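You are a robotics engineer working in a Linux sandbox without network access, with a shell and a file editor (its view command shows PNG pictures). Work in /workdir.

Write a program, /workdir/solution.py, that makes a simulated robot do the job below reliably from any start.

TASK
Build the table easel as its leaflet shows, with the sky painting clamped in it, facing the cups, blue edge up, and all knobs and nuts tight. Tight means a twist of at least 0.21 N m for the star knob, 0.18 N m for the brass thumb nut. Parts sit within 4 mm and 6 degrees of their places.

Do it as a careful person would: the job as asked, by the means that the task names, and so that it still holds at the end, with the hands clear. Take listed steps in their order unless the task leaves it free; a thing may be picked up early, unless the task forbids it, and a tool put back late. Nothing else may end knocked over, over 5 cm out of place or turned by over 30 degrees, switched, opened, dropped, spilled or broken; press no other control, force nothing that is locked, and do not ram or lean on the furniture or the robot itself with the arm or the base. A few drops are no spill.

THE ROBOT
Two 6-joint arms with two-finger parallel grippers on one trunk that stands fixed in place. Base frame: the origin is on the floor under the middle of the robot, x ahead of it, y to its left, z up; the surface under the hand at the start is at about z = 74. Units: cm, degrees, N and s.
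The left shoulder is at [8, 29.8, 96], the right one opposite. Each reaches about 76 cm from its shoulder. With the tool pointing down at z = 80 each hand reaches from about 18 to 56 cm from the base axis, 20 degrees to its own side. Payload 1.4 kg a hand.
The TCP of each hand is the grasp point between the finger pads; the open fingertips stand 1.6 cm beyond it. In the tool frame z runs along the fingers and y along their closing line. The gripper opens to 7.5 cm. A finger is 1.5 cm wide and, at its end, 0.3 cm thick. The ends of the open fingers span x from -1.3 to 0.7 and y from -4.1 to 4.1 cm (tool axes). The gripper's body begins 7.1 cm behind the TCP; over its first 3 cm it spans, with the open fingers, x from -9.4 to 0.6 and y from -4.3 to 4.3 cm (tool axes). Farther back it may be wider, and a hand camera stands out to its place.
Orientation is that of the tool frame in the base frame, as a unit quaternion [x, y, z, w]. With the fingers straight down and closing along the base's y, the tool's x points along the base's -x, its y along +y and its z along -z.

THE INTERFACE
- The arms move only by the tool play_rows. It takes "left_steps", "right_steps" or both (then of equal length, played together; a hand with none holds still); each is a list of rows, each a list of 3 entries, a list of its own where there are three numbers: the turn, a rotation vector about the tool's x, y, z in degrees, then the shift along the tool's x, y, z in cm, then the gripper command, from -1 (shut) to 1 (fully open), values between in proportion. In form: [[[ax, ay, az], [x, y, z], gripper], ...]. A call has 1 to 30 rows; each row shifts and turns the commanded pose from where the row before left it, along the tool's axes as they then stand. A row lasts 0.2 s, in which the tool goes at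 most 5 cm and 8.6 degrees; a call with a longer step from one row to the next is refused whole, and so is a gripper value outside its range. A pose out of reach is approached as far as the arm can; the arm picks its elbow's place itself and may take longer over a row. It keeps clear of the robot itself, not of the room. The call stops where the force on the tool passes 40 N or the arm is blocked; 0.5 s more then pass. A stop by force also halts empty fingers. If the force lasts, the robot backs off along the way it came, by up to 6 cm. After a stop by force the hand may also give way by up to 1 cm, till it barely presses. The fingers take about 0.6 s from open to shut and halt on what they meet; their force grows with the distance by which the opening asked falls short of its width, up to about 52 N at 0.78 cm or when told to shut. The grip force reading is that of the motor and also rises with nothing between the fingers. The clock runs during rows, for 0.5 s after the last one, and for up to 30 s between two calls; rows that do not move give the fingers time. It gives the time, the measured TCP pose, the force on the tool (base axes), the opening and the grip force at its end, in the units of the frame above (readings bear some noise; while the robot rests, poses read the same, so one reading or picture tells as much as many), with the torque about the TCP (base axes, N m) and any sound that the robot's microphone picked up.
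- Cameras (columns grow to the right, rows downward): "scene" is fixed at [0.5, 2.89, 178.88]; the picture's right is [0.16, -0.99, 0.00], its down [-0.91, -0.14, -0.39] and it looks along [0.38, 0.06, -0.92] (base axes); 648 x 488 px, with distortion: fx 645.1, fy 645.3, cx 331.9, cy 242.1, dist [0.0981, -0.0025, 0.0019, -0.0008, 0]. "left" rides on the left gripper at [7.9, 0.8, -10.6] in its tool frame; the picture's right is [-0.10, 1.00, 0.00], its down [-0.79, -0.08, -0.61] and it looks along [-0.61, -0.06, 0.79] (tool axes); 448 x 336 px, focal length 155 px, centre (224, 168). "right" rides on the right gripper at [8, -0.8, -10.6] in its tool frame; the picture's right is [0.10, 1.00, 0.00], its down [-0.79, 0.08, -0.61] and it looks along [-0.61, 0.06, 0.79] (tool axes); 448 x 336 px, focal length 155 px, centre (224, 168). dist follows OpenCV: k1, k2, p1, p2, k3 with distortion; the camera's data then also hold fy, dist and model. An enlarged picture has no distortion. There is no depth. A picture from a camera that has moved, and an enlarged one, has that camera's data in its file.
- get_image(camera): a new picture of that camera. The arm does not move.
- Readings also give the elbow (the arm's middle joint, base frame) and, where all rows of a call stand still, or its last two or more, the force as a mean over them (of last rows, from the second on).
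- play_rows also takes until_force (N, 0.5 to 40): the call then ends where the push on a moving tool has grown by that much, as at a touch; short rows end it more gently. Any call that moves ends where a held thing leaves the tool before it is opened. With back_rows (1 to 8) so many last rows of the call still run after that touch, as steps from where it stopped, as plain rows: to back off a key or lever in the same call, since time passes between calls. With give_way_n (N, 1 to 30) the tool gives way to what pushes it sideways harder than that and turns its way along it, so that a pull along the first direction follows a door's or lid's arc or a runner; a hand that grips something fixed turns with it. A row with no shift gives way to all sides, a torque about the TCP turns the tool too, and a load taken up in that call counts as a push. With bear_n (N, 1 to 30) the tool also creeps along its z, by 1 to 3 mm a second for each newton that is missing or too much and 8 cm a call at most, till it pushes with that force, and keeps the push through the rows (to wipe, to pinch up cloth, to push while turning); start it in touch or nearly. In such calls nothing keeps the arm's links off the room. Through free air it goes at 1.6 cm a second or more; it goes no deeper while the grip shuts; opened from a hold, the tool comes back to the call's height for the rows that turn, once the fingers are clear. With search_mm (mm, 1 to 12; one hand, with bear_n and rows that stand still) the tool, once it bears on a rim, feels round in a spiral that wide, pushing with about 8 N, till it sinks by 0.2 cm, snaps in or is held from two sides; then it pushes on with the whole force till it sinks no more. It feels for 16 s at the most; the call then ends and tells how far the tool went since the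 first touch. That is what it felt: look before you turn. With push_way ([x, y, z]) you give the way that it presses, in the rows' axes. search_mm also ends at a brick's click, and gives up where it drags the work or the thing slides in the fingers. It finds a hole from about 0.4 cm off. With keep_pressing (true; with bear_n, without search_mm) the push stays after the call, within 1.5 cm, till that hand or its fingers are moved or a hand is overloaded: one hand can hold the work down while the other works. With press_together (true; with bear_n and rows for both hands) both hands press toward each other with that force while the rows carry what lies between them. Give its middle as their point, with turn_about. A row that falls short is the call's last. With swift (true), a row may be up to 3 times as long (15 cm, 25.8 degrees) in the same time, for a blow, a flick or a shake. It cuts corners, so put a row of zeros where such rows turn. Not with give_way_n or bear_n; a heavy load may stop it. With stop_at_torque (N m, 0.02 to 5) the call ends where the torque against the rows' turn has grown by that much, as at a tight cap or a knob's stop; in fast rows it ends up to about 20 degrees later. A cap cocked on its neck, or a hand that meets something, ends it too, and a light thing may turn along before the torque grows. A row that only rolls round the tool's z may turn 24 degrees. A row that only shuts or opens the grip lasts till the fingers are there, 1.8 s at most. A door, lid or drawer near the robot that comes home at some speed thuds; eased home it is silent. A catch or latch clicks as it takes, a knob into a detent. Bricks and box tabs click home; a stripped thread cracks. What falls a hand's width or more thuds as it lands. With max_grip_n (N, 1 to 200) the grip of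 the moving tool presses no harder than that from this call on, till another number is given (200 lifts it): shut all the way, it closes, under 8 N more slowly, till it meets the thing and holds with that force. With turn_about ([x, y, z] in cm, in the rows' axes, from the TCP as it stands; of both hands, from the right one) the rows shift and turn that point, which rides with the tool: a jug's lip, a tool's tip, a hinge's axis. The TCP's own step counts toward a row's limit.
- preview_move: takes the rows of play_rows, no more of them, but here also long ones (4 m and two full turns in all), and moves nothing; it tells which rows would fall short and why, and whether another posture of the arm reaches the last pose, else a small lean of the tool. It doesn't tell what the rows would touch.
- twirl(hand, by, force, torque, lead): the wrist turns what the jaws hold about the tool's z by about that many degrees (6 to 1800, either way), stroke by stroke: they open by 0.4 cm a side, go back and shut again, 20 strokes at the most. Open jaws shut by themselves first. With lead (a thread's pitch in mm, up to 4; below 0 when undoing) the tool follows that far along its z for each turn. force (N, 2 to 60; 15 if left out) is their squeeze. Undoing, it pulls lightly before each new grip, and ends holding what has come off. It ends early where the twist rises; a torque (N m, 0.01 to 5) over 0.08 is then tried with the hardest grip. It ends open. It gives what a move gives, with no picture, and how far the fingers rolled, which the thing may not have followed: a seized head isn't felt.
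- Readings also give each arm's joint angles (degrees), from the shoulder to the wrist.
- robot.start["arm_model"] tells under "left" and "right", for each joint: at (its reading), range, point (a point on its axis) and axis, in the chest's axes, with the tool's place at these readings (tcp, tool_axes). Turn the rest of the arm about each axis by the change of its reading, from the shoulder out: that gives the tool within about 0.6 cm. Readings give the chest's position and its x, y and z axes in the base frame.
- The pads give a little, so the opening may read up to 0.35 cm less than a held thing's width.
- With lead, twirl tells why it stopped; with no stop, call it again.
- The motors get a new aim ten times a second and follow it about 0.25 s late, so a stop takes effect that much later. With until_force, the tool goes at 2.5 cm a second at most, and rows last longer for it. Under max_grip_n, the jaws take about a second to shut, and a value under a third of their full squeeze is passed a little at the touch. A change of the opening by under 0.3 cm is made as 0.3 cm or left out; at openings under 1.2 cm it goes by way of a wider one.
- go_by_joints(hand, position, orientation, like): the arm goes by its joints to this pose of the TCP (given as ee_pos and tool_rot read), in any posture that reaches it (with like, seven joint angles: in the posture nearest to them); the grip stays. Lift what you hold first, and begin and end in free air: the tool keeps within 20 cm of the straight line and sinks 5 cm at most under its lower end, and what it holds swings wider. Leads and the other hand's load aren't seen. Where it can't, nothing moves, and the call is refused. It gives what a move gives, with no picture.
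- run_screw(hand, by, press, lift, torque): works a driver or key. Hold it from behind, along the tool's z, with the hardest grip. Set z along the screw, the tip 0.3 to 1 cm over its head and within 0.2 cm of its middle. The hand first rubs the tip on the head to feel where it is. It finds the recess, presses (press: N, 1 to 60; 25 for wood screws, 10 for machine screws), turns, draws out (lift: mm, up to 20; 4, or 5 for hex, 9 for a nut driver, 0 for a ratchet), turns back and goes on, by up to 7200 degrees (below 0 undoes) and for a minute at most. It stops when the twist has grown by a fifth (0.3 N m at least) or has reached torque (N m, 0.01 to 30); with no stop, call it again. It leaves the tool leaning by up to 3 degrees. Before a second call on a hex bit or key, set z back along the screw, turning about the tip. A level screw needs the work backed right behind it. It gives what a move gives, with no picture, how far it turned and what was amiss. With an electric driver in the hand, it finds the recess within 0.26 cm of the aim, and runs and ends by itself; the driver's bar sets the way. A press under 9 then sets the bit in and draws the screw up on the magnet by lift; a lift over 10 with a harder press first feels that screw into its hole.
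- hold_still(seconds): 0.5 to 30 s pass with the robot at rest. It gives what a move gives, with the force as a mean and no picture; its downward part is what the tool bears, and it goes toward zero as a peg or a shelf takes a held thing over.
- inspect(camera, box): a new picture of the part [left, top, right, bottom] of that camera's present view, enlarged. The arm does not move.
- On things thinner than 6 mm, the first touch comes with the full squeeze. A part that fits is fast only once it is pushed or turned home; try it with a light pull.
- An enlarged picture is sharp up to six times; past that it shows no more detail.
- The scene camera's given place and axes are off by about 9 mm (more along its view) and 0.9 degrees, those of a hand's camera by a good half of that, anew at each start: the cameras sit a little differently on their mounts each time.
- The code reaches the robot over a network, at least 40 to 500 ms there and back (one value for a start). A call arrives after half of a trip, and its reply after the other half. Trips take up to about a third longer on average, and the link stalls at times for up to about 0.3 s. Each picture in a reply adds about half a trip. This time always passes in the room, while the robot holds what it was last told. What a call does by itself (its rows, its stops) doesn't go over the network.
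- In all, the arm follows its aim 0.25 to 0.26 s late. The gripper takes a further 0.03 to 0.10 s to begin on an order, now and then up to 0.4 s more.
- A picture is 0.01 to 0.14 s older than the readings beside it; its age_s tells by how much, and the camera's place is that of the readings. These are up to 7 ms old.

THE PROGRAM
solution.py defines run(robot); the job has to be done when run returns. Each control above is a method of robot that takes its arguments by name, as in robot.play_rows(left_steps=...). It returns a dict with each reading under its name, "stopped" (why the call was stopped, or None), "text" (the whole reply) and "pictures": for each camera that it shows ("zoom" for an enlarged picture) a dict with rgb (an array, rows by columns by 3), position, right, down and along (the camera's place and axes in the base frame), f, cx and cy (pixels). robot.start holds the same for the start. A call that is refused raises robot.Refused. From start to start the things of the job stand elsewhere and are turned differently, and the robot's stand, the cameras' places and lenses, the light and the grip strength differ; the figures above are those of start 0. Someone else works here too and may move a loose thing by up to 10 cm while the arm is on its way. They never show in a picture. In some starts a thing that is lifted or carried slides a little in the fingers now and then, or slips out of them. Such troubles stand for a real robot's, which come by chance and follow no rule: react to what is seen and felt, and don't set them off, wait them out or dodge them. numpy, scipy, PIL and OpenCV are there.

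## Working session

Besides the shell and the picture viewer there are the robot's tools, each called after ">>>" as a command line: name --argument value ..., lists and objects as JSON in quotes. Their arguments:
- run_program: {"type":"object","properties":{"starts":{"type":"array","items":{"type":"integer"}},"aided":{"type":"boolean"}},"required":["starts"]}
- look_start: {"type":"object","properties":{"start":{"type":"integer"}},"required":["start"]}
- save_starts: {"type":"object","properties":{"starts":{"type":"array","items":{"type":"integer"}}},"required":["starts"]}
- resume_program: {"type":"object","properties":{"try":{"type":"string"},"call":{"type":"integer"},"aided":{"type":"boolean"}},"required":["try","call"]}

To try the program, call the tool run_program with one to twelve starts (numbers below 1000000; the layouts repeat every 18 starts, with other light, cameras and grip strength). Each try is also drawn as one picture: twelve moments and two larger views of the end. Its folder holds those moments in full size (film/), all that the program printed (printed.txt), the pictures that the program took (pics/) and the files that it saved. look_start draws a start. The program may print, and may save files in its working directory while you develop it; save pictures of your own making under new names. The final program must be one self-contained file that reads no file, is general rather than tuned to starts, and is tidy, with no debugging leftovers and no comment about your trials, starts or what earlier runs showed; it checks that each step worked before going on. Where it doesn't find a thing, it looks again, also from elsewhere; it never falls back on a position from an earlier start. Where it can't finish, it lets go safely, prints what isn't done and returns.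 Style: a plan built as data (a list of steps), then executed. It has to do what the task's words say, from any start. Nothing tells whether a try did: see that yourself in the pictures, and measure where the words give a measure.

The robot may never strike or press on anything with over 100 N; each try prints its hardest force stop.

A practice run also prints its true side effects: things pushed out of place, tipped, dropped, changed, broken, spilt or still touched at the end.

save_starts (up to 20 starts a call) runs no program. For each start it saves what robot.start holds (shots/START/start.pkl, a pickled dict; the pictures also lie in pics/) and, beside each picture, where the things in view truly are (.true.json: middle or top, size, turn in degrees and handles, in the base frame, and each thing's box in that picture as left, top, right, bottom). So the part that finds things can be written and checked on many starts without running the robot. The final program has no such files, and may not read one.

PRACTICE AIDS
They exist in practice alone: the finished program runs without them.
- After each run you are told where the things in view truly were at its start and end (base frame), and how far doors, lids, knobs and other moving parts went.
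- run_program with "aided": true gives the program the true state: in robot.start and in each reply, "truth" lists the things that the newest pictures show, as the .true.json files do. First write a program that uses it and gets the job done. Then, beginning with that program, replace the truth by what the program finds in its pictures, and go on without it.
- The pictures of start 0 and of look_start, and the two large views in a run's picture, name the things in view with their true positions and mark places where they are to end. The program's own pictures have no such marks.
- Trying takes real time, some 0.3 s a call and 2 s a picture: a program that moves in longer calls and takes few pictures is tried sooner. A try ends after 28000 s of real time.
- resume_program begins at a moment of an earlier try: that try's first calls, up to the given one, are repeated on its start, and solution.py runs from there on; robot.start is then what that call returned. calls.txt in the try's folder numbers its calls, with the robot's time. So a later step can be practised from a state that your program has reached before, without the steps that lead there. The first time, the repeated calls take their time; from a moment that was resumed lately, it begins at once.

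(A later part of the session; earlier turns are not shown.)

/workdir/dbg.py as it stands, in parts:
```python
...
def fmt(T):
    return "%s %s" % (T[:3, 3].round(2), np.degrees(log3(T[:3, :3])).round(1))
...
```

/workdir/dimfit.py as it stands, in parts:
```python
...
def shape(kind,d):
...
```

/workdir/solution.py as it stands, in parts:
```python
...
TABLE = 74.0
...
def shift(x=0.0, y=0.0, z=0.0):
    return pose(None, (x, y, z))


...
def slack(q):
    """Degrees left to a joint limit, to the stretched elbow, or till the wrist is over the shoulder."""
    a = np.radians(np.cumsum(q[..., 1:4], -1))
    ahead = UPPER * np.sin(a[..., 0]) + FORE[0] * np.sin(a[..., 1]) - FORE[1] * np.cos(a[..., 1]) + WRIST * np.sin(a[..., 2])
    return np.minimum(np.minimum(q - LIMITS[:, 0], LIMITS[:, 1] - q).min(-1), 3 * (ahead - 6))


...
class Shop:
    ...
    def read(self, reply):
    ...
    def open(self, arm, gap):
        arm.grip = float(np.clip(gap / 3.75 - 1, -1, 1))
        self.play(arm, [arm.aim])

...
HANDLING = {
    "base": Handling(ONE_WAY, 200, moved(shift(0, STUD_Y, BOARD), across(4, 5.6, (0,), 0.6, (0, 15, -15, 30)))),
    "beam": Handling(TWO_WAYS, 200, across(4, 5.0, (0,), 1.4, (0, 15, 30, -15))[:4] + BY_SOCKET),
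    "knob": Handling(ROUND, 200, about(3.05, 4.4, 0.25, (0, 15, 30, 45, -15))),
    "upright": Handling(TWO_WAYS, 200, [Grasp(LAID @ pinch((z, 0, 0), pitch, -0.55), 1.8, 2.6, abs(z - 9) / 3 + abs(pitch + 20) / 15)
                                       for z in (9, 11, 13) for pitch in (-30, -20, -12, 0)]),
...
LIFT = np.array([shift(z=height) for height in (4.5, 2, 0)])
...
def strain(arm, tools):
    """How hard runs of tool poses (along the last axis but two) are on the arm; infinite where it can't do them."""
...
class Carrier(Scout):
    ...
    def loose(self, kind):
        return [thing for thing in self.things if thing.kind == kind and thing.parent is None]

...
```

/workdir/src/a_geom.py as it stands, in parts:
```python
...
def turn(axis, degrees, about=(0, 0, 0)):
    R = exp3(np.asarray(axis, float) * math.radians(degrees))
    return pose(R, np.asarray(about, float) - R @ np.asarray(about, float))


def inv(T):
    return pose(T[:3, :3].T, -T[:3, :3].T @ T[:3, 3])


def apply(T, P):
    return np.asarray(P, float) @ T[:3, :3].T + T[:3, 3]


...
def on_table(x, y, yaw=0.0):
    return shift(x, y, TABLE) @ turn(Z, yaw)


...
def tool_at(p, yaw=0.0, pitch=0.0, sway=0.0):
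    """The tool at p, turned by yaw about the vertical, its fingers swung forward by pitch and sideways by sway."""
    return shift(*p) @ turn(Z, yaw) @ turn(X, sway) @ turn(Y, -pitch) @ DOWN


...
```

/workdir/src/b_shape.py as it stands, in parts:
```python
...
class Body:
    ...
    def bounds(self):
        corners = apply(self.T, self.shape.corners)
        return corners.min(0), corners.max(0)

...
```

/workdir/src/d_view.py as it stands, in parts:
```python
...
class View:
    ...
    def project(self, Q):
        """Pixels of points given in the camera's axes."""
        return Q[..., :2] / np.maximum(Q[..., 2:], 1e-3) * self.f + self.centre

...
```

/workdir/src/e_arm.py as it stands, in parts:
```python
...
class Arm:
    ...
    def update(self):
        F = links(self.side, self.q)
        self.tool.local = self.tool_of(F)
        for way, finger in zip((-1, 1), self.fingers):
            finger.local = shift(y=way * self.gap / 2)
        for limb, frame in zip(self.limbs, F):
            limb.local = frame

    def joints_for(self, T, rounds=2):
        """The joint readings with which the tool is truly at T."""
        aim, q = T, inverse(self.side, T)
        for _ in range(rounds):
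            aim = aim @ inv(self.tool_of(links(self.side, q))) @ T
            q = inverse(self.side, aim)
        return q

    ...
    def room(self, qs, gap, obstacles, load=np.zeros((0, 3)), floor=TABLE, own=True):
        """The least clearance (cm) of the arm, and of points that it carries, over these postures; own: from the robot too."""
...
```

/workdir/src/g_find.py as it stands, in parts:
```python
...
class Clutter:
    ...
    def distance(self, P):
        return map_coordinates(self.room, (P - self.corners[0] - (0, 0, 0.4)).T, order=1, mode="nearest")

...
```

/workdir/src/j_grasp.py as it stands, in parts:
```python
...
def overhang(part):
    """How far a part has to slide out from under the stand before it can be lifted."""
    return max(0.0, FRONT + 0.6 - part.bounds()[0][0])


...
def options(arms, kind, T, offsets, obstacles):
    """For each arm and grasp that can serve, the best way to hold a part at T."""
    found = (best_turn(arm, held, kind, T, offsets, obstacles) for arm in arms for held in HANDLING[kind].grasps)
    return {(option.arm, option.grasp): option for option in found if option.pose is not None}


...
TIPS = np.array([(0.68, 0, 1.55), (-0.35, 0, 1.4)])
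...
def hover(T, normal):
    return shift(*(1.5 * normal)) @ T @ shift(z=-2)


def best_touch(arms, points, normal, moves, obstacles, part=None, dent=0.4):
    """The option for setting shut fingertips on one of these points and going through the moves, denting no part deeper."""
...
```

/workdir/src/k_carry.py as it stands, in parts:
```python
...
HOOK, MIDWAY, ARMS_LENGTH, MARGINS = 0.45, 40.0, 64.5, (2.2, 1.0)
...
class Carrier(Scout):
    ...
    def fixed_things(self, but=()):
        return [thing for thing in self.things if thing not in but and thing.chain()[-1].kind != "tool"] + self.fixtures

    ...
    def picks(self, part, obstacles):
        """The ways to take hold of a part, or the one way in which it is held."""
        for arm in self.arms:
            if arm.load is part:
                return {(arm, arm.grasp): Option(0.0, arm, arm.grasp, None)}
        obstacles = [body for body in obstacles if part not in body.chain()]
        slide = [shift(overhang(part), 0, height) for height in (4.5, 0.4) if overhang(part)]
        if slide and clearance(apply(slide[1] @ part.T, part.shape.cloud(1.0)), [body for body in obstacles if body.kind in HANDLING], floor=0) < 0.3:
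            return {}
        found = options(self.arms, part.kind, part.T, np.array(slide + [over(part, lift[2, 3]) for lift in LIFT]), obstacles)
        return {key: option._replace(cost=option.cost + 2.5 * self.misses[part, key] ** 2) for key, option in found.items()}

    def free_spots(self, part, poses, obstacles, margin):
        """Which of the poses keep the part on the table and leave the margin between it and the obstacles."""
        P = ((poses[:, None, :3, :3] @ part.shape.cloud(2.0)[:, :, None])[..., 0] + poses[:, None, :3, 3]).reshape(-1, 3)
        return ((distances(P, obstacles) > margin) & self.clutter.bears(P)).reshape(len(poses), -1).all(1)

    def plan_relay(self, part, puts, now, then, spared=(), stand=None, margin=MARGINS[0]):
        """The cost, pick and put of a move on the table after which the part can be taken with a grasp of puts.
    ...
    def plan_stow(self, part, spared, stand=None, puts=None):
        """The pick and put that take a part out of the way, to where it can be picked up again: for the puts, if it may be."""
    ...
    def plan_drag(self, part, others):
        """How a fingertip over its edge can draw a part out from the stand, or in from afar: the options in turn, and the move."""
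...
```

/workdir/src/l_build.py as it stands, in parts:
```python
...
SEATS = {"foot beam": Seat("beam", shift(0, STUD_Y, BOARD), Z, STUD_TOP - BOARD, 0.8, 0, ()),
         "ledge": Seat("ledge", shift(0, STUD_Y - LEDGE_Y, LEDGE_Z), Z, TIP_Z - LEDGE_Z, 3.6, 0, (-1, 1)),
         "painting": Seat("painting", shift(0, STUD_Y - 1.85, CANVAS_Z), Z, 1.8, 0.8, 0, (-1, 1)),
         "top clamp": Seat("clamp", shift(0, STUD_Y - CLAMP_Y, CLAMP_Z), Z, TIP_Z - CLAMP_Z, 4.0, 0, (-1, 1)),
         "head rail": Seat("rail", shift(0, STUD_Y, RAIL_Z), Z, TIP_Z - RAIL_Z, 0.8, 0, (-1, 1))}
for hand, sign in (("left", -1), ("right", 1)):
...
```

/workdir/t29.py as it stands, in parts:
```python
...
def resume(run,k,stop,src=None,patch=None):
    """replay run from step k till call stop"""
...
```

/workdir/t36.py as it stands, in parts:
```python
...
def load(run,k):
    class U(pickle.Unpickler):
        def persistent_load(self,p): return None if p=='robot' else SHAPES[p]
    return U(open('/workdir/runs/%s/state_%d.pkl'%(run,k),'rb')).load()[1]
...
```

View /workdir/tmp/a.png

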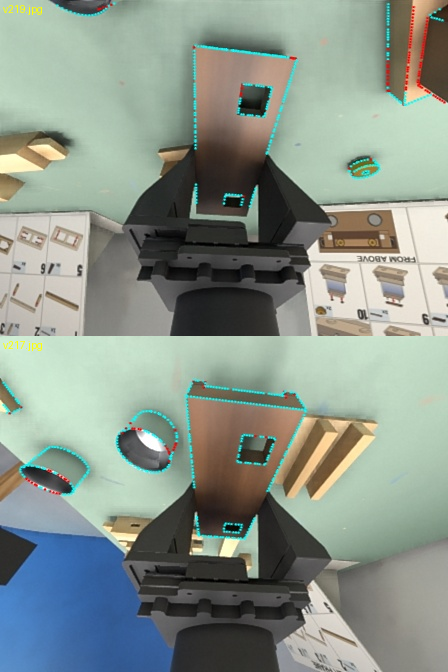

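```bash
cd /workdir; cat t29.py; cat src/b_shape.py | sed -n 1,118p; cat src/c_parts.py | sed -n 1,12p;  cat src/c_parts.py | sed -n 44,90p
```

```text
import sys
sys.argv=sys.argv
from replay import *
import numpy as np
def rp(d,stop,src=None):
    d=os.path.abspath(d); code=open(src or d+'/solution.py').read(); os.makedirs('/workdir/tmp/replay',exist_ok=True); os.chdir('/workdir/tmp/replay')
    G={'__name__':'sol'}; exec(compile(code,'solution.py','exec'),G); G['Rec'].save=lambda *a:None; G['checkpoint']=lambda *a:True
    shoot=G['Shop'].shoot; G['SHOTS']=[]
    def keep(self,*a,**k): G['W']=self; v=shoot(self,*a,**k); G['SHOTS']=G['SHOTS'][-5:]+[v]; return v
    G['Shop'].shoot=keep
    return G
import pickle,builtins
def load(G,d,k,robot):
    builtins._G=G
    class U(pickle.Unpickler):
        def persistent_load(self,k): return robot if k=='robot' else G['SHAPES'][k]
    return U(open('%s/state_%d.pkl'%(d,k),'rb')).load()
def resume(run,k,stop,src=None,patch=None):
    """replay run from step k till call stop"""
    d='/workdir/runs/'+run; G=rp(d,stop,src); R=Replay(d,10**9)
    import re; n0=int(re.search(r'#(\d+)',open(d+'/log.txt').read())[1]); R.n=n0
    c,w=load(G,d,k,R)
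    while R.n<c: pickle.load(R.f); R.n+=1
    R.stop=stop; G['_C'][0]=c; G['W']=w
    if patch: patch(G)
    try:
        for step in G['PLAN'][k:]: G['attempt'](w,step)
    except End: pass
    os.chdir('/workdir'); return G
if __name__=='__main__':
    exec(open('/workdir/dev.py').read())
    ims=[]
    for run,stop in (('034_start54',35),('034_start56',34),('034_start62',34),('034_start63',34)):
        G=resume(run,1,stop); w=G['W']
        for v in G['SHOTS'][-2:]:
            arm=w.arms[0] if w.arms[0].reading[1,3]<45 else w.arms[1]
            im=draw(v,arm.fingers,w.screens(),2 if v.size[0]<500 else 1.4)
            ims.append(im)
        print(run,[ (a.side,fmt(inv(a.mount)@a.camera.local)) if 0 else untwist(inv(a.mount)@a.camera.local) for a in w.arms])
    sheet(ims[:2]+ims[2:8:2]+ims[3:4],cols=2)


# ---------------------------------------------------------------- models of the things

class Shape:
    """Convex solids, which hide and obstruct, and the edges that a camera can see on them."""

    STEP = 0.15

    def __init__(self):
        self.solids, self.barrels, self.corners = [], [], np.zeros((0, 3))
        self.points, self.tangents, self.clouds = np.zeros((0, 3)), np.zeros((0, 3)), {}

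    def solid(self, corners):
        corners = np.asarray(corners, float)
        planes = np.unique(np.round(ConvexHull(corners).equations, 5), axis=0)
        middle = (corners.min(0) + corners.max(0)) / 2
        self.solids.append((planes, middle, np.linalg.norm(corners - middle, axis=1).max(), corners))
        self.corners = np.vstack([self.corners, corners])
        return self

    def trace(self, points, tangents):
        self.points = np.vstack([self.points, points])
        self.tangents = np.vstack([self.tangents, unit(tangents)])
        return self

    def line(self, *path):
        for a, b in zip(np.array(path[:-1], float), np.array(path[1:], float)):
            n = max(1, round(np.linalg.norm(b - a) / self.STEP))
            self.trace(a + ((np.arange(n) + 0.5) / n)[:, None] * (b - a), np.tile(b - a, (n, 1)))
        return self

    def frame(self, xs, ys, z):
        return self.line(*[(xs[i], ys[j], z) for i, j in ((0, 0), (1, 0), (1, 1), (0, 1), (0, 0))])

    def ring(self, middle, radius, u=X, v=Y):
        a = np.linspace(0, 2 * np.pi, max(16, round(2 * np.pi * radius / self.STEP)), endpoint=False)[:, None]
        return self.trace(middle + radius * (np.cos(a) * u + np.sin(a) * v), np.cos(a) * v - np.sin(a) * u)

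    def box(self, xs, ys, zs):
        return self.solid(list(itertools.product(xs, ys, zs)))

    def block(self, xs, ys, zs):
        for x, y in itertools.product(xs, ys):
            self.line((x, y, zs[0]), (x, y, zs[1]))
        return self.frame(xs, ys, zs[0]).frame(xs, ys, zs[1]).box(xs, ys, zs)

    def bar(self, xs, section):
        """A straight piece along x with the given outline in y and z."""
        for x in xs:
            self.line(*[(x, y, z) for y, z in section + section[:1]])
        for y, z in section:
            self.line((xs[0], y, z), (xs[1], y, z))
        return self

    def cylinder(self, x, y, zs, radii, sides=14):
        a = np.linspace(0, 2 * np.pi, sides, endpoint=False)
        return self.solid([(x + r * np.cos(t), y + r * np.sin(t), z) for z, r in zip(zs, radii) for t in a])

    def barrel(self, x, y, zs, radius, top_radius=None):
        radii = (radius, top_radius or radius)
        self.barrels.append((x, y, zs, radii))
        return self.cylinder(x, y, zs, radii)

    def outline(self, eye):
        """Edge points and their directions, with the flanks of round pieces as they appear from eye."""
        P, D = [self.points], [self.tangents]
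        for x, y, zs, radii in self.barrels:
            far = math.hypot(eye[0] - x, eye[1] - y)
            if far > 1.3 * max(radii):
                n = max(2, round((zs[1] - zs[0]) / self.STEP))
                s = (np.arange(n) + 0.5) / n
                r = radii[0] + s * (radii[1] - radii[0])
                for way in (-1, 1):
                    a = math.atan2(eye[1] - y, eye[0] - x) + way * math.acos(radii[0] / far)
                    P.append(np.c_[x + r * math.cos(a), y + r * math.sin(a), zs[0] + s * (zs[1] - zs[0])])
                    D.append(np.tile(unit(P[-1][-1] - P[-1][0]), (n, 1)))
        return np.vstack(P), np.vstack(D)

    def cloud(self, spacing):
        """Points all over the solids' surface."""
        if spacing in self.clouds:
            return self.clouds[spacing]
        P = []
        for *_, corners in self.solids:
            for a, b, c in corners[ConvexHull(corners).simplices]:
                n = math.ceil(2 * np.linalg.norm([a - b, b - c, c - a], axis=1).max() / spacing)
                i, j = (k.reshape(-1, 1) / n for k in np.triu_indices(n + 1))
                P.append(a + (j - i) * (b - a) + i * (c - a))
        P = np.vstack([self.corners] + P)
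        first = np.unique(np.floor(P / spacing + 0.37), axis=0, return_index=True)[1]
        return self.clouds.setdefault(spacing, np.unique(np.vstack([self.corners, P[first]]).round(3), axis=0))

    def hides(self, eye, P, inset):
        """Which of the points lie behind a solid, seen from eye."""
        hidden = np.zeros(len(P), bool)
        ray = P - eye
        length = np.linalg.norm(ray, axis=1) + 1e-9
        for planes, middle, radius, _ in self.solids:
            along = np.clip(ray @ (middle - eye) / length, 0, length)
            near = np.flatnonzero(np.linalg.norm(eye + ray * (along / length)[:, None] - middle, axis=1) < radius + 0.5)
            if len(near):
                start = planes[:, :3] @ eye + planes[:, 3] + inset
                rate = ray[near] @ planes[:, :3].T + 1e-12
                cross = -start / rate
                enter = np.where(rate < 0, cross, 0).max(1)
                hidden[near] |= np.maximum(enter, 0) < np.minimum(np.where(rate > 0, cross, 1).min(1), 1)
        return hidden

    def distance(self, P):
        """A lower bound of each point's distance from the solids."""
        return np.min([(P @ planes[:, :3].T + planes[:, 3]).max(1) for planes, *_ in self.solids], axis=0)


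def both(v, about=0.0):
    return about - v, about + v




# Each part's origin is the middle of its underside, x runs along it and its front is -y.
BOARD, BEAM, SOCKET = 2.0, 3.6, 3.6
STUD_X, STUD_Y, STUD_TOP = 10.0, 3.75, 7.0
POST_X, POST_TOP, POST_TIP, CROSS_HOLE = 5.0, 23.8, 26.2, 5.2
PEG_SHANK, PEG_LENGTH = 2.6, 4.9
WELL_X, WELL_Y, WELL_DEPTH = 7.0, -4.0, 1.0
LEDGE, LEDGE_Y, CLAMP_Y = 2.2, 1.1, 1.0


def part_shapes():


SHAPES = part_shapes()
CROSS_RINGS = Shape().ring((0, -0.9, CROSS_HOLE), 0.41, X, Z).ring((0, 0.9, CROSS_HOLE), 0.41, X, Z)
CROSS_RINGS.box(both(0.4), both(0.4), both(0.4, CROSS_HOLE))


def finger_shape(way):
    """One finger in the tool's axes, its pad at y = 0."""
    def piece(*corners):
        return shape.solid([(x, way * y, z) for x, ys, z in corners for y in ys])

    shape = Shape()
    shape.line(*[(x, way * y, z) for x, y, z in ((0.74, 2.28, -5.0), (0.72, 0.75, -1.29), (0.7, 0.27, 1.46), (0.62, 0.04, 1.55),
                                                 (-0.34, 0, 1.36), (-1.59, 0.01, 0.08), (-4.66, 0.21, -3.3))])
    piece((0.7, (0, 0.28), 1.55), (-0.35, (0, 0.25), 1.4), (0.72, (0, 0.75), -1.3), (-2.85, (0.1, 0.6), -1.3))
    piece((0.72, (0, 0.75), -1.3), (-2.85, (0.1, 0.6), -1.3), (0.74, (0.2, 2.2), -4.6), (-6.2, (0.2, 2.0), -4.6))
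    piece((0.75, (0.2, 2.7), -4.6), (-9.5, (0.2, 2.7), -4.6), (0.75, (-0.5, 2.7), -7.1), (-9.5, (-0.5, 2.7), -7.1))
    return shape


def hand_shape():
    hand = Shape().box((-9.4, 0.75), both(4.3), (-9.0, -5.7)).box((-9.4, -6.8), both(1.7), (-11.6, -9.0))
    return hand.cylinder(-HAND[0], 0, (-19.5, -9.0), (3.1, 3.1), 10)


def lens_shape(mount):
    """The hand's camera and its boom, in the tool's axes."""
    cube = apply(mount, list(itertools.product(both(1.3), both(1.3), (-2.8, -0.3))))
    return Shape().solid(cube).solid([apply(mount, (0, 0, -1.6)) * (k, k, 1) + (0, y, z) for k in (0, 1)
                                      for y in both(0.7) for z in both(0.7)])


FINGERS = {way: finger_shape(way) for way in (-1, 1)}
HAND_SHAPE = hand_shape()
LIMBS = [Shape().cylinder(0, 0, (-14, 4.5), (5, 5), 8),
         Shape().box(both(3), both(3.2), (0, 20)).box(both(3.8), both(4.2), (18, 30.2)),
         Shape().box((-3.5, 6), both(4.2), (-3.5, 9.5)).box((5, 24.5), both(3), (3, 9)),
         Shape().box((-3, 6), both(3.8), (-3.2, 3.2)).box((3, 10.3), both(3.2), (-10.6, -2)),
         Shape().box(both(3.2), both(3.2), (-3, 3))]
FRONT = 16.25
STAND = Shape().box((-14, FRONT), both(43.3), (79.5, 85.8)).cylinder(-4.4, 0.6, (83, 150), (4.5, 4.5), 8)
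STAND.line((FRONT, -43, 79.5), (FRONT, 43, 79.5)).line((8, -43.3, 85.8), (FRONT, -43.3, 85.8), (FRONT, 43.3, 85.8), (8, 43.3, 85.8))
```

```bash
cd /workdir; cat > t49.py <<'E'
from t29 import *
import cv2
G=resume('042_start157',16,671); globals().update({k:v for k,v in G.items() if not k.startswith('__') and k not in('load','G')})
w=G['W']; print([ (v.size) for v in G['SHOTS']])
P0=w.taken_from[w.seated['painting']]; print(fmt(P0))
import pickle
ims=[]
G2=resume('042_start157',16,666); w2=G2['W']
for v in G2['SHOTS'][-1:]:
    im=cv2.resize(v.rgb,None,fx=4,fy=4,interpolation=cv2.INTER_CUBIC)
    for z,col in ((0,(255,0,0)),(2.0,(0,0,255))):
      for x in range(-6,7,2):
        for y in range(-3,4):
            Q=apply(inv(v.camera.T),apply(P0,[(x,y,z-0.8)])); u=(v.project(Q)[0]+.5)*4
            cv2.circle(im,(int(u[0]),int(u[1])),2+2*(x==0 and y==0),col,-1)
    ims.append(im[200:800,1000:1700])
cv2.imwrite('/workdir/tmp/a.png',ims[0][...,::-1])
E
SRC=x python t49.py
```

```text
[array([448, 336]), array([448, 336]), array([448, 336]), array([448, 336])]
[ 55.92 -22.6   74.8 ] [  0.    0.  -86.2]
```

View /workdir/tmp/a.png

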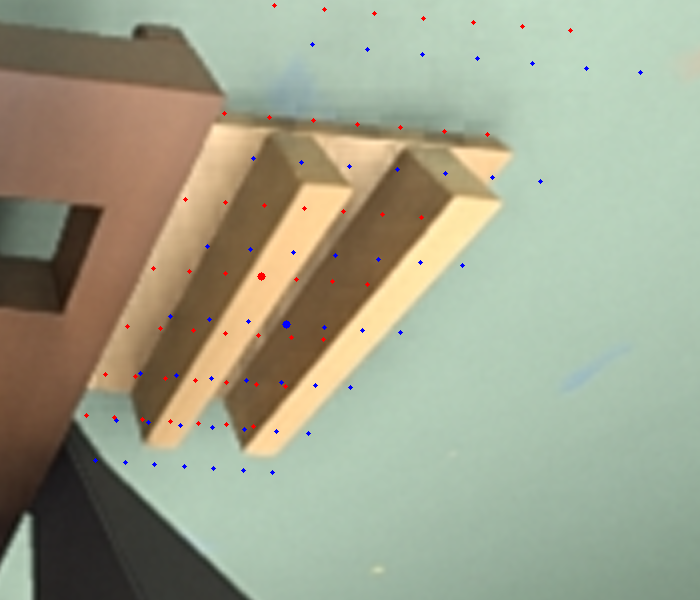

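```bash
cd /workdir; cp solution.py tmp/sol042.py; cat > t50.py <<'E'
exec(open('/workdir/t36.py').read().split('if __name__')[0])
for run,k in (('042_start145',6),('042_start153',6),('042_start161',6)):
    W=load(run,k); part=W.loose('painting')[0]; print(run,fmt(part.T))
    for d in (0,0.7):
      T=shift(d)@part.T
      for arm in W.arms:
        for i,g in enumerate(HANDLING['painting'].grasps):
            qs=np.array([arm.joints_for(o@T@g.pose,1) for o in LIFT])
            if slack(qs).min()>-8: print(d,arm.side,i,(T@g.pose)[:3,3].round(1),'slack',slack(qs).round(0),'strain %.1f'%strain(arm,LIFT@T@g.pose),'room %.2f'%arm.room(qs,g.opening,W.fixtures,floor=TABLE-.6),qs[0].round())
E
python t50.py; sed -n 1,110p src/e_arm.py
```

```text
042_start145 [ 61.   -15.96  74.8 ] [  0.    0.  -89.2]
0 left 14 [60.9 -7.8 86.9] slack [14. 19. 21.] strain inf room 2.98 [-22.  68.  38.  12. -65. -27.]
042_start153 [67.37 -7.44 74.8 ] [  -0.    -0.  -117.5]
0 right 16 [ 63.6 -14.6  87.2] slack [36. 40. 42.] strain 0.7 room 2.98 [ 7. 51. 60. 25. 44. 38.]
0 right 17 [ 63.6 -14.7  86.9] slack [34. 34. 34.] strain 0.8 room 2.98 [  4.  48.  80. -10.  54.  24.]
0.7 right 16 [ 64.3 -14.6  87.2] slack [32. 36. 38.] strain 0.7 room 2.98 [ 6. 53. 56. 27. 44. 38.]
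0.7 right 17 [ 64.3 -14.7  86.9] slack [34. 34. 34.] strain 0.8 room 2.98 [ 4. 49. 77. -9. 54. 24.]
042_start161 [32.86 -9.2  74.  ] [  0.    0.  -60.6]
0 left 0 [32.8 -9.1 86.9] slack [37. 42. 46.] strain 0.0 room 2.98 [-56.  37.  70.  51.  -2.  -4.]
0 left 1 [32.7 -9.  86.9] slack [58. 63. 67.] strain 0.1 room 2.98 [-56.  26.  90.  30.  -3.  -4.]
0 left 2 [32.7 -8.8 86.8] slack [66. 63. 61.] strain 0.1 room 2.98 [-55.  17. 109.   7.  -4.  -3.]
0 left 3 [30.8 -5.6 86.9] slack [42. 47. 51.] strain 0.0 room 2.98 [-56.  28.  85.  46.  -2.  -5.]
0 left 4 [30.8 -5.5 86.9] slack [61. 67. 67.] strain 0.1 room 2.98 [-55.  18. 102.  27.  -4.  -4.]
0 left 5 [30.7 -5.3 86.8] slack [56. 53. 51.] strain 0.1 room 2.98 [-54.   9. 119.   5.  -5.  -4.]
0 left 12 [29.  -2.3 86.6] slack [48. 44. 42.] strain 0.1 room 2.98 [-54.   2. 127.   4.  -5.  -4.]
0 left 13 [28.9 -2.2 86.4] slack [31. 29. 27.] strain 0.2 room 2.98 [-53.  -2. 144. -24.  -7.  -3.]
0 left 14 [28.9 -2.1 86.1] slack [18. 17. 13.] strain 2.0 room 2.98 [-52.   4. 157. -58.  -8.  -1.]
0 right 0 [32.8 -9.1 86.9] slack [15. 15. 15.] strain 2.3 room 2.90 [  41.   18.   98.   68.  -20. -103.]
0 right 1 [32.7 -9.  86.9] slack [7. 7. 7.] strain 4.9 room 2.98 [  47.   22.   94.   74.  -31. -111.]
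0 right 2 [32.7 -8.8 86.8] slack [-4. -4. -4.] strain inf room 2.98 [  52.   29.   89.   83.  -41. -122.]
0 right 3 [30.8 -5.6 86.9] slack [8. 8. 8.] strain 4.3 room 2.98 [  47.   21.   94.   71.  -20. -110.]
0 right 4 [30.8 -5.5 86.9] slack [0. 0. 0.] strain 7.7 room 2.98 [  53.   26.   89.   79.  -30. -118.]
0 right 6 [32.9 -9.3 86.9] slack [27. 33. 35.] strain 0.7 room 2.69 [ 35.  15. 102.  61.  19.  83.]
0 right 7 [33.  -9.4 86.9] slack [26. 28. 28.] strain 1.0 room 2.98 [ 29.  16. 103.  62.  31.  90.]
0 right 8 [33.1 -9.6 86.8] slack [19. 19. 19.] strain 2.2 room 2.98 [ 23.  19. 103.  65.  44.  99.]
0 right 9 [ 34.9 -12.8  86.9] slack [24. 28. 28.] strain 1.0 room 2.89 [ 28.  15. 102.  64.  19.  90.]
0 right 10 [ 35.  -12.9  86.9] slack [20. 20. 20.] strain 1.8 room 2.98 [ 22.  17. 101.  67.  31.  98.]
0 right 11 [ 35.  -13.1  86.8] slack [10. 10. 10.] strain 4.7 room 2.98 [ 16.  22.  99.  73.  43. 108.]
0 right 15 [ 36.7 -16.1  86.6] slack [3. 3. 3.] strain 7.6 room 2.36 [ 10.  26.  95.  79.  41. 115.]
0.7 left 0 [33.5 -9.1 86.9] slack [36. 41. 45.] strain 0.1 room 2.98 [-55.  38.  68.  52.  -2.  -5.]
0.7 left 1 [33.4 -9.  86.9] slack [58. 63. 67.] strain 0.1 room 2.98 [-55.  27.  89.  30.  -4.  -5.]
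0.7 left 2 [33.4 -8.8 86.8] slack [67. 64. 62.] strain 0.1 room 2.98 [-54.  18. 108.   7.  -5.  -4.]
0.7 left 3 [31.5 -5.6 86.9] slack [41. 47. 51.] strain 0.1 room 2.98 [-55.  29.  83.  47.  -3.  -5.]
0.7 left 4 [31.5 -5.5 86.9] slack [61. 66. 68.] strain 0.1 room 2.98 [-54.  18. 101.  27.  -4.  -5.]
0.7 left 5 [31.4 -5.3 86.8] slack [57. 54. 52.] strain 0.1 room 2.98 [-54.  10. 118.   5.  -6.  -5.]
0.7 left 12 [29.7 -2.3 86.6] slack [49. 45. 43.] strain 0.1 room 2.98 [-53.   3. 126.   4.  -6.  -5.]
0.7 left 13 [29.6 -2.2 86.4] slack [32. 30. 28.] strain 0.2 room 2.98 [-52.  -1. 143. -24.  -8.  -4.]
0.7 left 14 [29.6 -2.1 86.1] slack [19. 18. 13.] strain 1.9 room 2.98 [-51.   5. 156. -58. -10.  -2.]
0.7 right 0 [33.5 -9.1 86.9] slack [15. 15. 15.] strain 2.1 room 2.86 [  40.   19.   97.   68.  -20. -103.]
0.7 right 1 [33.4 -9.  86.9] slack [8. 8. 8.] strain 4.5 room 2.94 [  46.   23.   93.   74.  -31. -110.]
0.7 right 2 [33.4 -8.8 86.8] slack [-3. -3. -3.] strain inf room 2.98 [  51.   29.   88.   83.  -42. -121.]
0.7 right 3 [31.5 -5.6 86.9] slack [9. 9. 9.] strain 4.0 room 2.98 [  46.   22.   93.   71.  -20. -109.]
0.7 right 4 [31.5 -5.5 86.9] slack [1. 1. 1.] strain 7.3 room 2.98 [  52.   27.   88.   79.  -30. -117.]
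0.7 right 6 [33.6 -9.3 86.9] slack [26. 32. 34.] strain 0.8 room 2.74 [ 34.  16. 101.  62.  19.  84.]
0.7 right 7 [33.7 -9.4 86.9] slack [25. 28. 28.] strain 1.0 room 2.93 [ 28.  17. 101.  63.  31.  90.]
0.7 right 8 [33.8 -9.6 86.8] slack [19. 19. 19.] strain 2.3 room 2.98 [ 22.  20. 101.  66.  44.  99.]
0.7 right 9 [ 35.6 -12.8  86.9] slack [24. 27. 27.] strain 1.1 room 2.94 [ 28.  17. 100.  64.  19.  91.]
0.7 right 10 [ 35.7 -12.9  86.9] slack [20. 20. 20.] strain 1.9 room 2.98 [22. 19. 99. 67. 31. 98.]
0.7 right 11 [ 35.7 -13.1  86.8] slack [10. 10. 10.] strain 4.8 room 2.98 [ 16.  24.  97.  74.  43. 108.]
0.7 right 15 [ 37.4 -16.1  86.6] slack [3. 3. 3.] strain 7.7 room 2.25 [ 10.  27.  92.  79.  41. 115.]


# ---------------------------------------------------------------- an arm as it truly stands

JOINT_AXES = (2, 1, 1, 1, 0, 2)
WEIGHTS = ((1, (0, 0, 15), 1.3), (2, (14, 0, 5), 1.0), (3, (4, 0, -4), 0.5), (6, (-4, 0, -9), 0.8))
ERRORS, PASSING = 28, slice(22, 28)
FINGER_CLOUDS = {way: FINGERS[way].cloud(0.8) for way in FINGERS}
LIMB_CLOUDS = {2: LIMBS[2].cloud(3.0), 3: LIMBS[3].cloud(2.2)}


def joint_rates(F):
    """How each joint turns and shifts the tool, in columns."""
    axes = np.array([frame[:3, k] for frame, k in zip(F, JOINT_AXES)])
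    return np.r_[axes.T, np.cross(axes, [F[6][:3, 3] - frame[:3, 3] for frame in F[:6]]).T]


# The joints' zeros are off, most so at the wrist, but the tool's place reads about right when it hangs straight ahead.
ZEROS = np.radians([1.0, 1.0, 1.0, 2.8, 2.0, 1.7])
AHEAD = joint_rates(links("left", inverse("left", tool_at((33, 29.8, 88))))) * np.repeat([0, 1], 3)[:, None]


def error_terms(F):
    """How the tool is turned and shifted from its reading by one standard deviation of each of the arm's errors.

    They are: the joints' zeros, their sag, the hand's seat, the stand's, and a rest that passes as the arm moves."""
    J = joint_rates(F)
    centres = np.array([apply(F[i], c) for i, c, _ in WEIGHTS])
    borne = np.triu(np.ones((4, 4))) * [mass for *_, mass in WEIGHTS]
    arms = borne @ centres - borne.sum(1)[:, None] * [frame[:3, 3] for frame in F[1:5]]
    torques = 0.098 * (arms[:, 0] * J[1, 1:5] - arms[:, 1] * J[0, 1:5])
    return np.hstack([(J - AHEAD) * ZEROS, J[:, 1:5] * torques * np.radians([0.3, 0.3, 1, 1]),
                      np.kron(np.diag([math.radians(1.5), 0.35]), F[6][:3, :3]), play(1.0, 0.35), play(0.25, 0.12)])


class Arm:
    """One arm: its readings, what is known of their errors, and its bodies."""

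    def __init__(self, side, mount):
        self.side, self.mount, self.errors = side, mount, np.zeros(ERRORS)
        self.reading, self.aim, self.gap, self.grip = np.eye(4), np.eye(4), 7.5, 1.0
        self.load, self.grasp, self.watching, self.travelled = None, None, False, False
        self.tool = Body("tool", None, np.eye(4))
        self.camera = Body("camera", None, mount, self.tool)
        self.fingers = [Body("robot", FINGERS[way], np.eye(4), self.tool) for way in (-1, 1)]
        self.hand = [Body("robot", HAND_SHAPE, np.eye(4), self.tool), Body("lens", lens_shape(mount), np.eye(4), self.tool)]
        self.limbs = [Body("robot", shape, np.eye(4)) for shape in LIMBS]
        self.hand_cloud = np.vstack([body.shape.cloud(1.3) for body in self.hand])

    @property
    def q(self):
        return inverse(self.side, self.reading)

    def bodies(self):
        return self.fingers + self.hand + self.limbs

    def tool_of(self, F):
        return nudged(F[6], F[6][:3, 3], error_terms(F) @ self.errors)

    def update(self):
        F = links(self.side, self.q)
        self.tool.local = self.tool_of(F)
        for way, finger in zip((-1, 1), self.fingers):
            finger.local = shift(y=way * self.gap / 2)
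        for limb, frame in zip(self.limbs, F):
            limb.local = frame

    def joints_for(self, T, rounds=2):
        """The joint readings with which the tool is truly at T."""
        aim, q = T, inverse(self.side, T)
        for _ in range(rounds):
            aim = aim @ inv(self.tool_of(links(self.side, q))) @ T
            q = inverse(self.side, aim)
        return q

    def outline(self, gap):
        """Points on the hand in the tool's axes, and the room that each of them wants."""
        fingers = np.vstack([FINGER_CLOUDS[way] + (0, way * gap / 2, 0) for way in (-1, 1)])
        return np.vstack([fingers, self.hand_cloud]), np.r_[0.06 * (1.55 - fingers[:, 2]), np.full(len(self.hand_cloud), 0.5)]

    def room(self, qs, gap, obstacles, load=np.zeros((0, 3)), floor=TABLE, own=True):
        """The least clearance (cm) of the arm, and of points that it carries, over these postures; own: from the robot too."""
        points, pad = self.outline(gap)
        pad = np.r_[pad, np.zeros(len(load)), np.full(sum(map(len, LIMB_CLOUDS.values())), 0.5)]
        clouds, least = [], 9.0
        for q in qs:
            F = links(self.side, q)
            hand = apply(self.tool_of(F), np.vstack([points, load]))
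            clouds += [hand] + [apply(F[i], cloud) for i, cloud in LIMB_CLOUDS.items()]
            if own and hand[:, 0].min() < FRONT + 5:
                least = min(least, STAND.distance(apply(F[6], points)).min() - 0.55)
            for i in range(3 * own):
                least = min(least, 2 * LIMBS[i].distance(apply(inv(F[i]), hand[len(points) - len(self.hand_cloud)::3])).min() + 0.3)
        return min(least, clearance(np.vstack(clouds), obstacles, np.tile(pad, len(qs)), floor))


def distances(P, obstacles):
    """How far each point keeps from the obstacles; from 3.5 cm on, all is one."""
    d = np.full(len(P), 3.5)
    low, high = P.min(0) - 3.5, P.max(0) + 3.5
    for body in obstacles:
        lo, hi = body.bounds()
        if np.all(lo < high) and np.all(hi > low):
            near = np.flatnonzero(P[:, 2] < hi[2] + 3.5)
            for k in (0, 1):
                near = near[np.abs(P[near, k] - (lo[k] + hi[k]) / 2) < (hi[k] - lo[k]) / 2 + 3.5]
            if len(near):
                d[near] = np.minimum(d[near], body.shape.distance(apply(inv(body.T), P[near])))
    return d
```

```bash
cd /workdir; cat > t51.py <<'E'
exec(open('/workdir/t36.py').read().split('if __name__')[0])
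import time
for k in (6,8,17):
    W=load('042_start155',k); part=W.loose('rail')[0]; print(k,fmt(part.T),fmt(W.fixtures[0].T),'overhang',overhang(part))
    obs=W.fixed_things([part])
    for name,o in (('fixtures',W.fixtures),('all',obs)):
        p=W.picks(part,o); print(name,[(a.side,HANDLING['rail'].grasps.index(g),round(v.cost,1)) for (a,g),v in p.items()])
    print('drag',W.plan_drag(part,obs))
    if k==17:
        puts=W.puts(SEATS['head rail'],obs); print('puts',[(a.side,HANDLING['rail'].grasps.index(g),round(v.cost,1)) for (a,g),v in puts.items()])
        print(W.plan_relay(part,puts,obs,obs))
        print([(t.kind,t.T[:2,3].round()) for t in W.things if t.parent is None])
E
python t51.py; cat top.py | head -40
```

```text
6 [ 18.34 -11.76  74.  ] [ 0.  0. 84.] [-0.08  0.01  0.02] [0.  0.  0.1] overhang 0.42221370107374767
fixtures []
all []
drag ([], None)
8 [ 18.29 -11.76  74.  ] [ 0.   0.  83.8] [-0.09 -0.02  0.02] [0.  0.  0.1] overhang 0.48914075348063335
fixtures []
all []
drag ([], None)
17 [ 18.34 -11.78  74.  ] [ 0.   0.  83.9] [-0.08 -0.03  0.02] [0.  0.  0.1] overhang 0.42603497414308933
fixtures []
all []
drag ([], None)
puts [('left', 2, np.float64(0.7)), ('left', 3, np.float64(0.3)), ('left', 4, np.float64(7.0)), ('left', 6, np.float64(0.7)), ('left', 7, np.float64(0.4)), ('left', 10, np.float64(1.0)), ('left', 11, np.float64(0.3)), ('left', 12, np.float64(5.8)), ('left', 14, np.float64(0.7)), ('left', 15, np.float64(0.4)), ('left', 18, np.float64(1.4)), ('left', 19, np.float64(0.3))]
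(inf, None, None)
[('base', array([36.,  4.])), ('rail', array([ 18., -12.])), ('cup', array([ 45., -30.])), ('cup', array([ 29., -31.])), ('nut', array([54., 22.])), ('nut', array([ 24., -14.]))]
"""top.py layout[:upto] ... : top views of the fake world when the run has ended"""
import sys,os,cv2,numpy as np
import fake
def top(G,extra=()):
    w=G['W']; S=6; im=np.full((85*S,135*S,3),235,np.uint8)
    def px(P): return np.c_[(65-P[:,1])*S,(85-P[:,0])*S].astype(np.int32)
    h=w.clutter.filled.sum(2)
    for (i,j) in np.argwhere(w.clutter.table>0):
        p=px(w.clutter.GRID[i,j][None])[0]; c=(215,235,215) if h[i,j]==0 else (int(255-h[i,j]*6),int(170-h[i,j]*6),int(170-h[i,j]*6))
        cv2.rectangle(im,tuple(int(x) for x in p-S//2),tuple(int(x) for x in p+S//2),c,-1)
    for b in w.fixtures[:1]+w.things+[b for a in w.arms for b in a.bodies()]+list(extra):
        for *_,c in b.shape.solids:
            cv2.polylines(im,[cv2.convexHull(px(G['apply'](b.T,c)))],True,(150,150,150) if b.kind in('robot','lens') else (0,0,160) if b.parent is None else (0,110,0),1,cv2.LINE_AA)
        if b.kind not in('robot','lens') and b.parent is None: cv2.putText(im,b.kind,tuple(int(x) for x in px(b.T[None,:3,3])[0]),0,.4,(0,0,0),1)
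    for y in range(-60,61,20): cv2.putText(im,str(y),((65-y)*S,12),0,.4,(0,0,0),1)
    for x in range(20,81,20): cv2.putText(im,str(x),(0,(85-x)*S),0,.4,(0,0,0),1)
    return im
if __name__=='__main__':
    code=open('/workdir/solution.py').read(); ims=[]
    for a in sys.argv[1:]:
        s,*u=a.split(':'); os.environ['UPTO']=u[0] if u else '99'; G=fake.run(int(s),code); ims.append(top(G)); cv2.putText(ims[-1],a,(20,60),0,1,(0,0,0),2)
    if len(ims)%2: ims.append(ims[0]*0)
    cv2.imwrite('/workdir/tmp/a.png',np.vstack([np.hstack(ims[k:k+2]) for k in range(0,len(ims),2)]))
```

```bash
cd /workdir; cat > t52.py <<'E'
exec(open('/workdir/t36.py').read().split('if __name__')[0])
W=load('042_start155',17); part=W.loose('rail')[0]; others=W.fixed_things([part])
lo, hi = part.bounds(); print(lo,hi)
top, behind = np.r_[(lo + hi)[:2] / 2, hi[2] - HOOK], np.arange(0, 15, 0.1)
firm = [body for body in others if body is not W.fixtures[0]]
for angle in (0,15,-15,30,-30):
  way=turn(Z,angle)[:3,0]
  for far in (3.5,4.5,6):
    poses = np.array([shift(*(way * far * s)) @ part.T for s in (0.6, 0.9, 1.0)])
    print(angle,far,W.free_spots(part,poses,firm,.4),len(options(W.arms,'rail',poses[1],LIFT,others)), W.free_spots(part,poses,[b for b in firm if b.kind!='nut'],.4))
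nut=W.loose('nut')[1]; print(fmt(nut.T), [(a.side,HANDLING['nut'].grasps.index(g),round(v.cost,1)) for (a,g),v in W.picks(nut,others+[part]).items()])
o2=[b for b in others if b is not nut]; st,mv=W.plan_drag(part,o2); print(st and fmt(st[0].pose),mv)
print(W.plan_stow(nut,st,on_table(*part.T[:2,3],90)))
way=X; edge = behind[part.shape.distance(apply(inv(part.T), top - behind[:, None] * way)) < 0.01].max(); print(edge)
for dy in (0,-4,4,-6):
  pts=[top+dy*part.T[:3,0]-(edge+p)*way for p in (.8,1.2)]
  t=best_touch(W.arms,pts,Z,[0*X,5*X],o2,part,.1); print(dy,t and (t.arm.side,fmt(t.pose)))
E
python t52.py; grep -E "STEP|touch|shift" runs/042_start155/log.txt | cut -c1-150 | head -14; grep -l "" tmp/z*_*.txt | wc -l; grep -L "is built" tmp/z*_*.txt
```

```text
[ 16.42 -18.67  74.  ] [20.25 -4.89 75.2 ]
0 3.5 [ True  True  True] 7 [ True  True  True]
0 4.5 [ True False False] 22 [ True  True  True]
0 6 [ True False  True] 39 [ True  True  True]
15 3.5 [ True  True  True] 6 [ True  True  True]
15 4.5 [ True False False] 23 [ True  True  True]
15 6 [ True False False] 36 [ True  True  True]
-15 3.5 [ True  True  True] 6 [ True  True  True]
-15 4.5 [ True False False] 18 [ True  True  True]
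-15 6 [ True False False] 37 [ True  True  True]
30 3.5 [ True  True  True] 1 [ True  True  True]
30 4.5 [ True  True  True] 16 [ True  True  True]
30 6 [ True False False] 31 [ True  True  True]
-30 3.5 [ True  True  True] 1 [ True  True  True]
-30 4.5 [ True  True False] 14 [ True  True  True]
-30 6 [ True False False] 33 [ True  True  True]
[ 23.76 -13.64  74.  ] [ 0.  0. -0.] [('left', 0, np.float64(0.1)), ('left', 1, np.float64(0.3)), ('left', 2, np.float64(0.3)), ('left', 3, np.float64(0.1)), ('left', 4, np.float64(1.6)), ('left', 5, np.float64(0.6)), ('right', 0, np.float64(0.9)), ('right', 1, np.float64(1.0)), ('right', 2, np.float64(2.8)), ('right', 3, np.float64(0.2)), ('right', 4, np.float64(0.1)), ('right', 5, np.float64(0.2))]
[] None
(Option(cost=np.float64(0.07073710903322246), arm=<sol.Arm object at 0x7f492c0f1a90>, grasp=<sol.Grasp object at 0x7f492c1de0b0>, pose=array([[  0.26,   0.97,   0.  ,  23.76],
       [ -0.97,   0.26,   0.  , -13.64],
       [  0.  ,   0.  ,   1.  ,  74.  ],
       [  0.  ,   0.  ,   0.  ,   1.  ]])), Option(cost=np.float64(0.00947895682861239), arm=<sol.Arm object at 0x7f492c0f1a90>, grasp=<sol.Grasp object at 0x7f492c1de0b0>, pose=array([[  0.5 ,   0.87,   0.  ,  33.  ],
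       [ -0.87,   0.5 ,   0.  , -15.  ],
       [  0.  ,   0.  ,   1.  ,  74.  ],
       [  0.  ,   0.  ,   0.  ,   1.  ]])))
1.2000000000000002
0 None
-4 None
4 None
-6 None
   0 #0 STEP 0 survey  cpu 0 real 0
  89 #30 STEP 1 mount foot beam cpu 66 real 260
 190 #68 STEP 2 mount left knob cpu 72 real 359
 248 #109 STEP 3 tighten left knob cpu 78 real 434
 444 #199 STEP 4 mount right knob cpu 85 real 681
 511 #241 STEP 5 tighten right knob cpu 90 real 756
 747 #345 STEP 6 gather  cpu 97 real 1016
 747 #345 STEP 7 face_easel  cpu 106 real 1037
 747 #345 shift clamp right 1 [ 33. -21.  74.] [  0.   0. -45.]
 822 #366 shift base left 0 [36.  4. 74.] [  0.   0. -60.]
 868 #386 STEP 8 gather  cpu 154 real 1227
 868 #386 STEP 9 lay_ready  cpu 171 real 1245
 868 #386 shift painting left 5 [57. -3. 74.] [  0.   0. -45.]
 938 #409 shift cup right 5 [ 45. -30.  74.] [ 0.  0. 75.]
0grep: tmp/z*_*.txt: No such file or directory
grep: tmp/z*_*.txt: No such file or directory
```

```bash
cd /workdir; cat tmp/fuzz.log; cat fuzz.sh; ps aux | grep -c fake.py; cat > t52.py <<'E'
exec(open('/workdir/t36.py').read().split('if __name__')[0])
W=load('042_start155',17); part=W.loose('rail')[0]; others=W.fixed_things([part])
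lo, hi = part.bounds(); top=np.r_[(lo + hi)[:2] / 2, hi[2] - HOOK]
info=[(yaw,pitch,roll) for yaw in range(-180, 181, 15) for pitch in (-52, -40, -25, -12, 0, 20, 40, 52, 60, 70) for roll in (0,-30,30, -60, 60, -90, 90)]
TT=np.array([tool_at((0,0,0),y,p)@turn(Z,r) for y,p,r in info])
tips = TIPS @ TT[:, :3, :3].transpose(0, 2, 1); tips = tips[np.arange(len(tips)), (tips @ Z).argmin(1)]
for dy,past in ((0,.8),(0,.5),(3,.8),(5.5,.8)):
  point=top+dy*part.T[:3,0]-(1.2+past)*X
  tools=np.array([shift(*(point - tip)) @ R for R, tip in zip(TT, tips)])
  runs = np.stack([hover(tools, Z),tools,shift(4.5)@tools,hover(shift(4.5)@tools,Z)], 1); out=[]
  for arm in W.arms:
    c=strain(arm,runs)
    for k in np.flatnonzero(np.isfinite(c)):
        qs = np.array([arm.joints_for(T, 1) for T in runs[k]])
        r=arm.room(qs,0,others); d=arm.room([arm.joints_for(shift(z=.1) @ tools[k])], 0, [part])
        out.append((round(min(r-.2,d,slack(qs).min()-1.5),2),arm.side,info[k],round(slack(qs).min()),round(r,2),round(d,2),[round(arm.room([q],0,others),2) for q in qs]))
  print(dy,past,point.round(1),len(out)); [print('  ',str(o).replace('np.float64','')) for o in sorted(out,reverse=True)[:5]]
E
python t52.py
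```

```text
bash: line 368: setsid: command not found
export OMP_NUM_THREADS=1; cd /workdir; cp solution.py tmp/fuzzsol.py; export SRC=/workdir/tmp/fuzzsol.py K='TROUBLE|Error|File|LIMIT|moved'
for f in $@; do for l in 0 1 2 3 4 5 6 7 8 9 10 11 12 13 14 15 16 17; do FUZZ=$f nice -n 15 timeout 900 python fake.py $l > tmp/z${l}_$f.txt 2>&1; done; done
1
0 0.8 [ 16.3 -11.8  74.8] 1045
   (0.08, 'left', (-150, 52, -60), 31, 0.43, 0.08, [(0.47), 0.48, 0.43, 1.82])
   (0.06, 'right', (180, 40, -90), 6, 0.26, 0.31, [(0.56), (0.3), 0.26, 2.23])
   (0.06, 'right', (0, -40, 90), 6, 0.26, 0.31, [(0.56), (0.3), 0.26, 2.23])
   (0.06, 'right', (-180, 40, -90), 6, 0.26, 0.31, [(0.56), (0.3), 0.26, 2.23])
   (-0.02, 'right', (150, 52, 60), 26, 0.33, -0.02, [(1.2), 0.36, 0.33, 1.68])
0 0.5 [ 16.6 -11.8  74.8] 1043
   (0.02, 'right', (180, 40, -90), 7, 0.22, 0.06, [(0.56), 0.6, 0.22, 2.23])
   (0.02, 'right', (0, -40, 90), 7, 0.22, 0.06, [(0.56), 0.6, 0.22, 2.23])
   (0.02, 'right', (-180, 40, -90), 7, 0.22, 0.06, [(0.56), 0.6, 0.22, 2.23])
   (-0.03, 'left', (-150, 52, -60), 30, 0.32, -0.03, [(0.65), 0.48, 0.32, 1.82])
   ((-0.05), 'left', (-135, 52, -60), 35, (0.15), -0.03, [(0.34), (0.15), 0.48, 1.05])
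3 0.8 [16.7 -8.8 74.8] 1080
   (0.08, 'left', (-150, 52, -60), 32, 0.39, 0.08, [(0.75), 0.48, 0.49, 0.39])
   (0.04, 'left', (15, -40, 90), 15, 0.5, 0.04, [(0.54), 0.5, 0.51, (2.42)])
   (0.04, 'left', (-165, 40, -90), 15, 0.5, 0.04, [(0.54), 0.5, 0.51, (2.42)])
   (-0.02, 'right', (135, 52, 60), 37, 0.35, -0.02, [(1.2), 0.35, 0.56, 2.06])
   ((-0.02), 'right', (135, 52, 30), 29, (0.18), 0.11, [(0.84), (0.18), 0.63, 2.36])
5.5 0.8 [16.9 -6.3 74.8] 1088
   (0.11, 'right', (135, 52, 30), 34, (0.45), 0.11, [(1.1), (0.45), 0.63, 1.0])
   (0.04, 'left', (15, -40, 90), 19, 0.5, 0.04, [(0.71), 0.5, 0.51, (2.43)])
   (0.04, 'left', (-165, 40, -90), 19, 0.5, 0.04, [(0.71), 0.5, 0.51, (2.43)])
   (-0.04, 'left', (15, -40, 60), 21, 0.2, -0.04, [(0.24), (0.34), 0.2, 0.75])
   (-0.06, 'left', (30, -40, 90), 38, 0.2, -0.06, [(0.63), 0.5, 0.5, 0.2])
```

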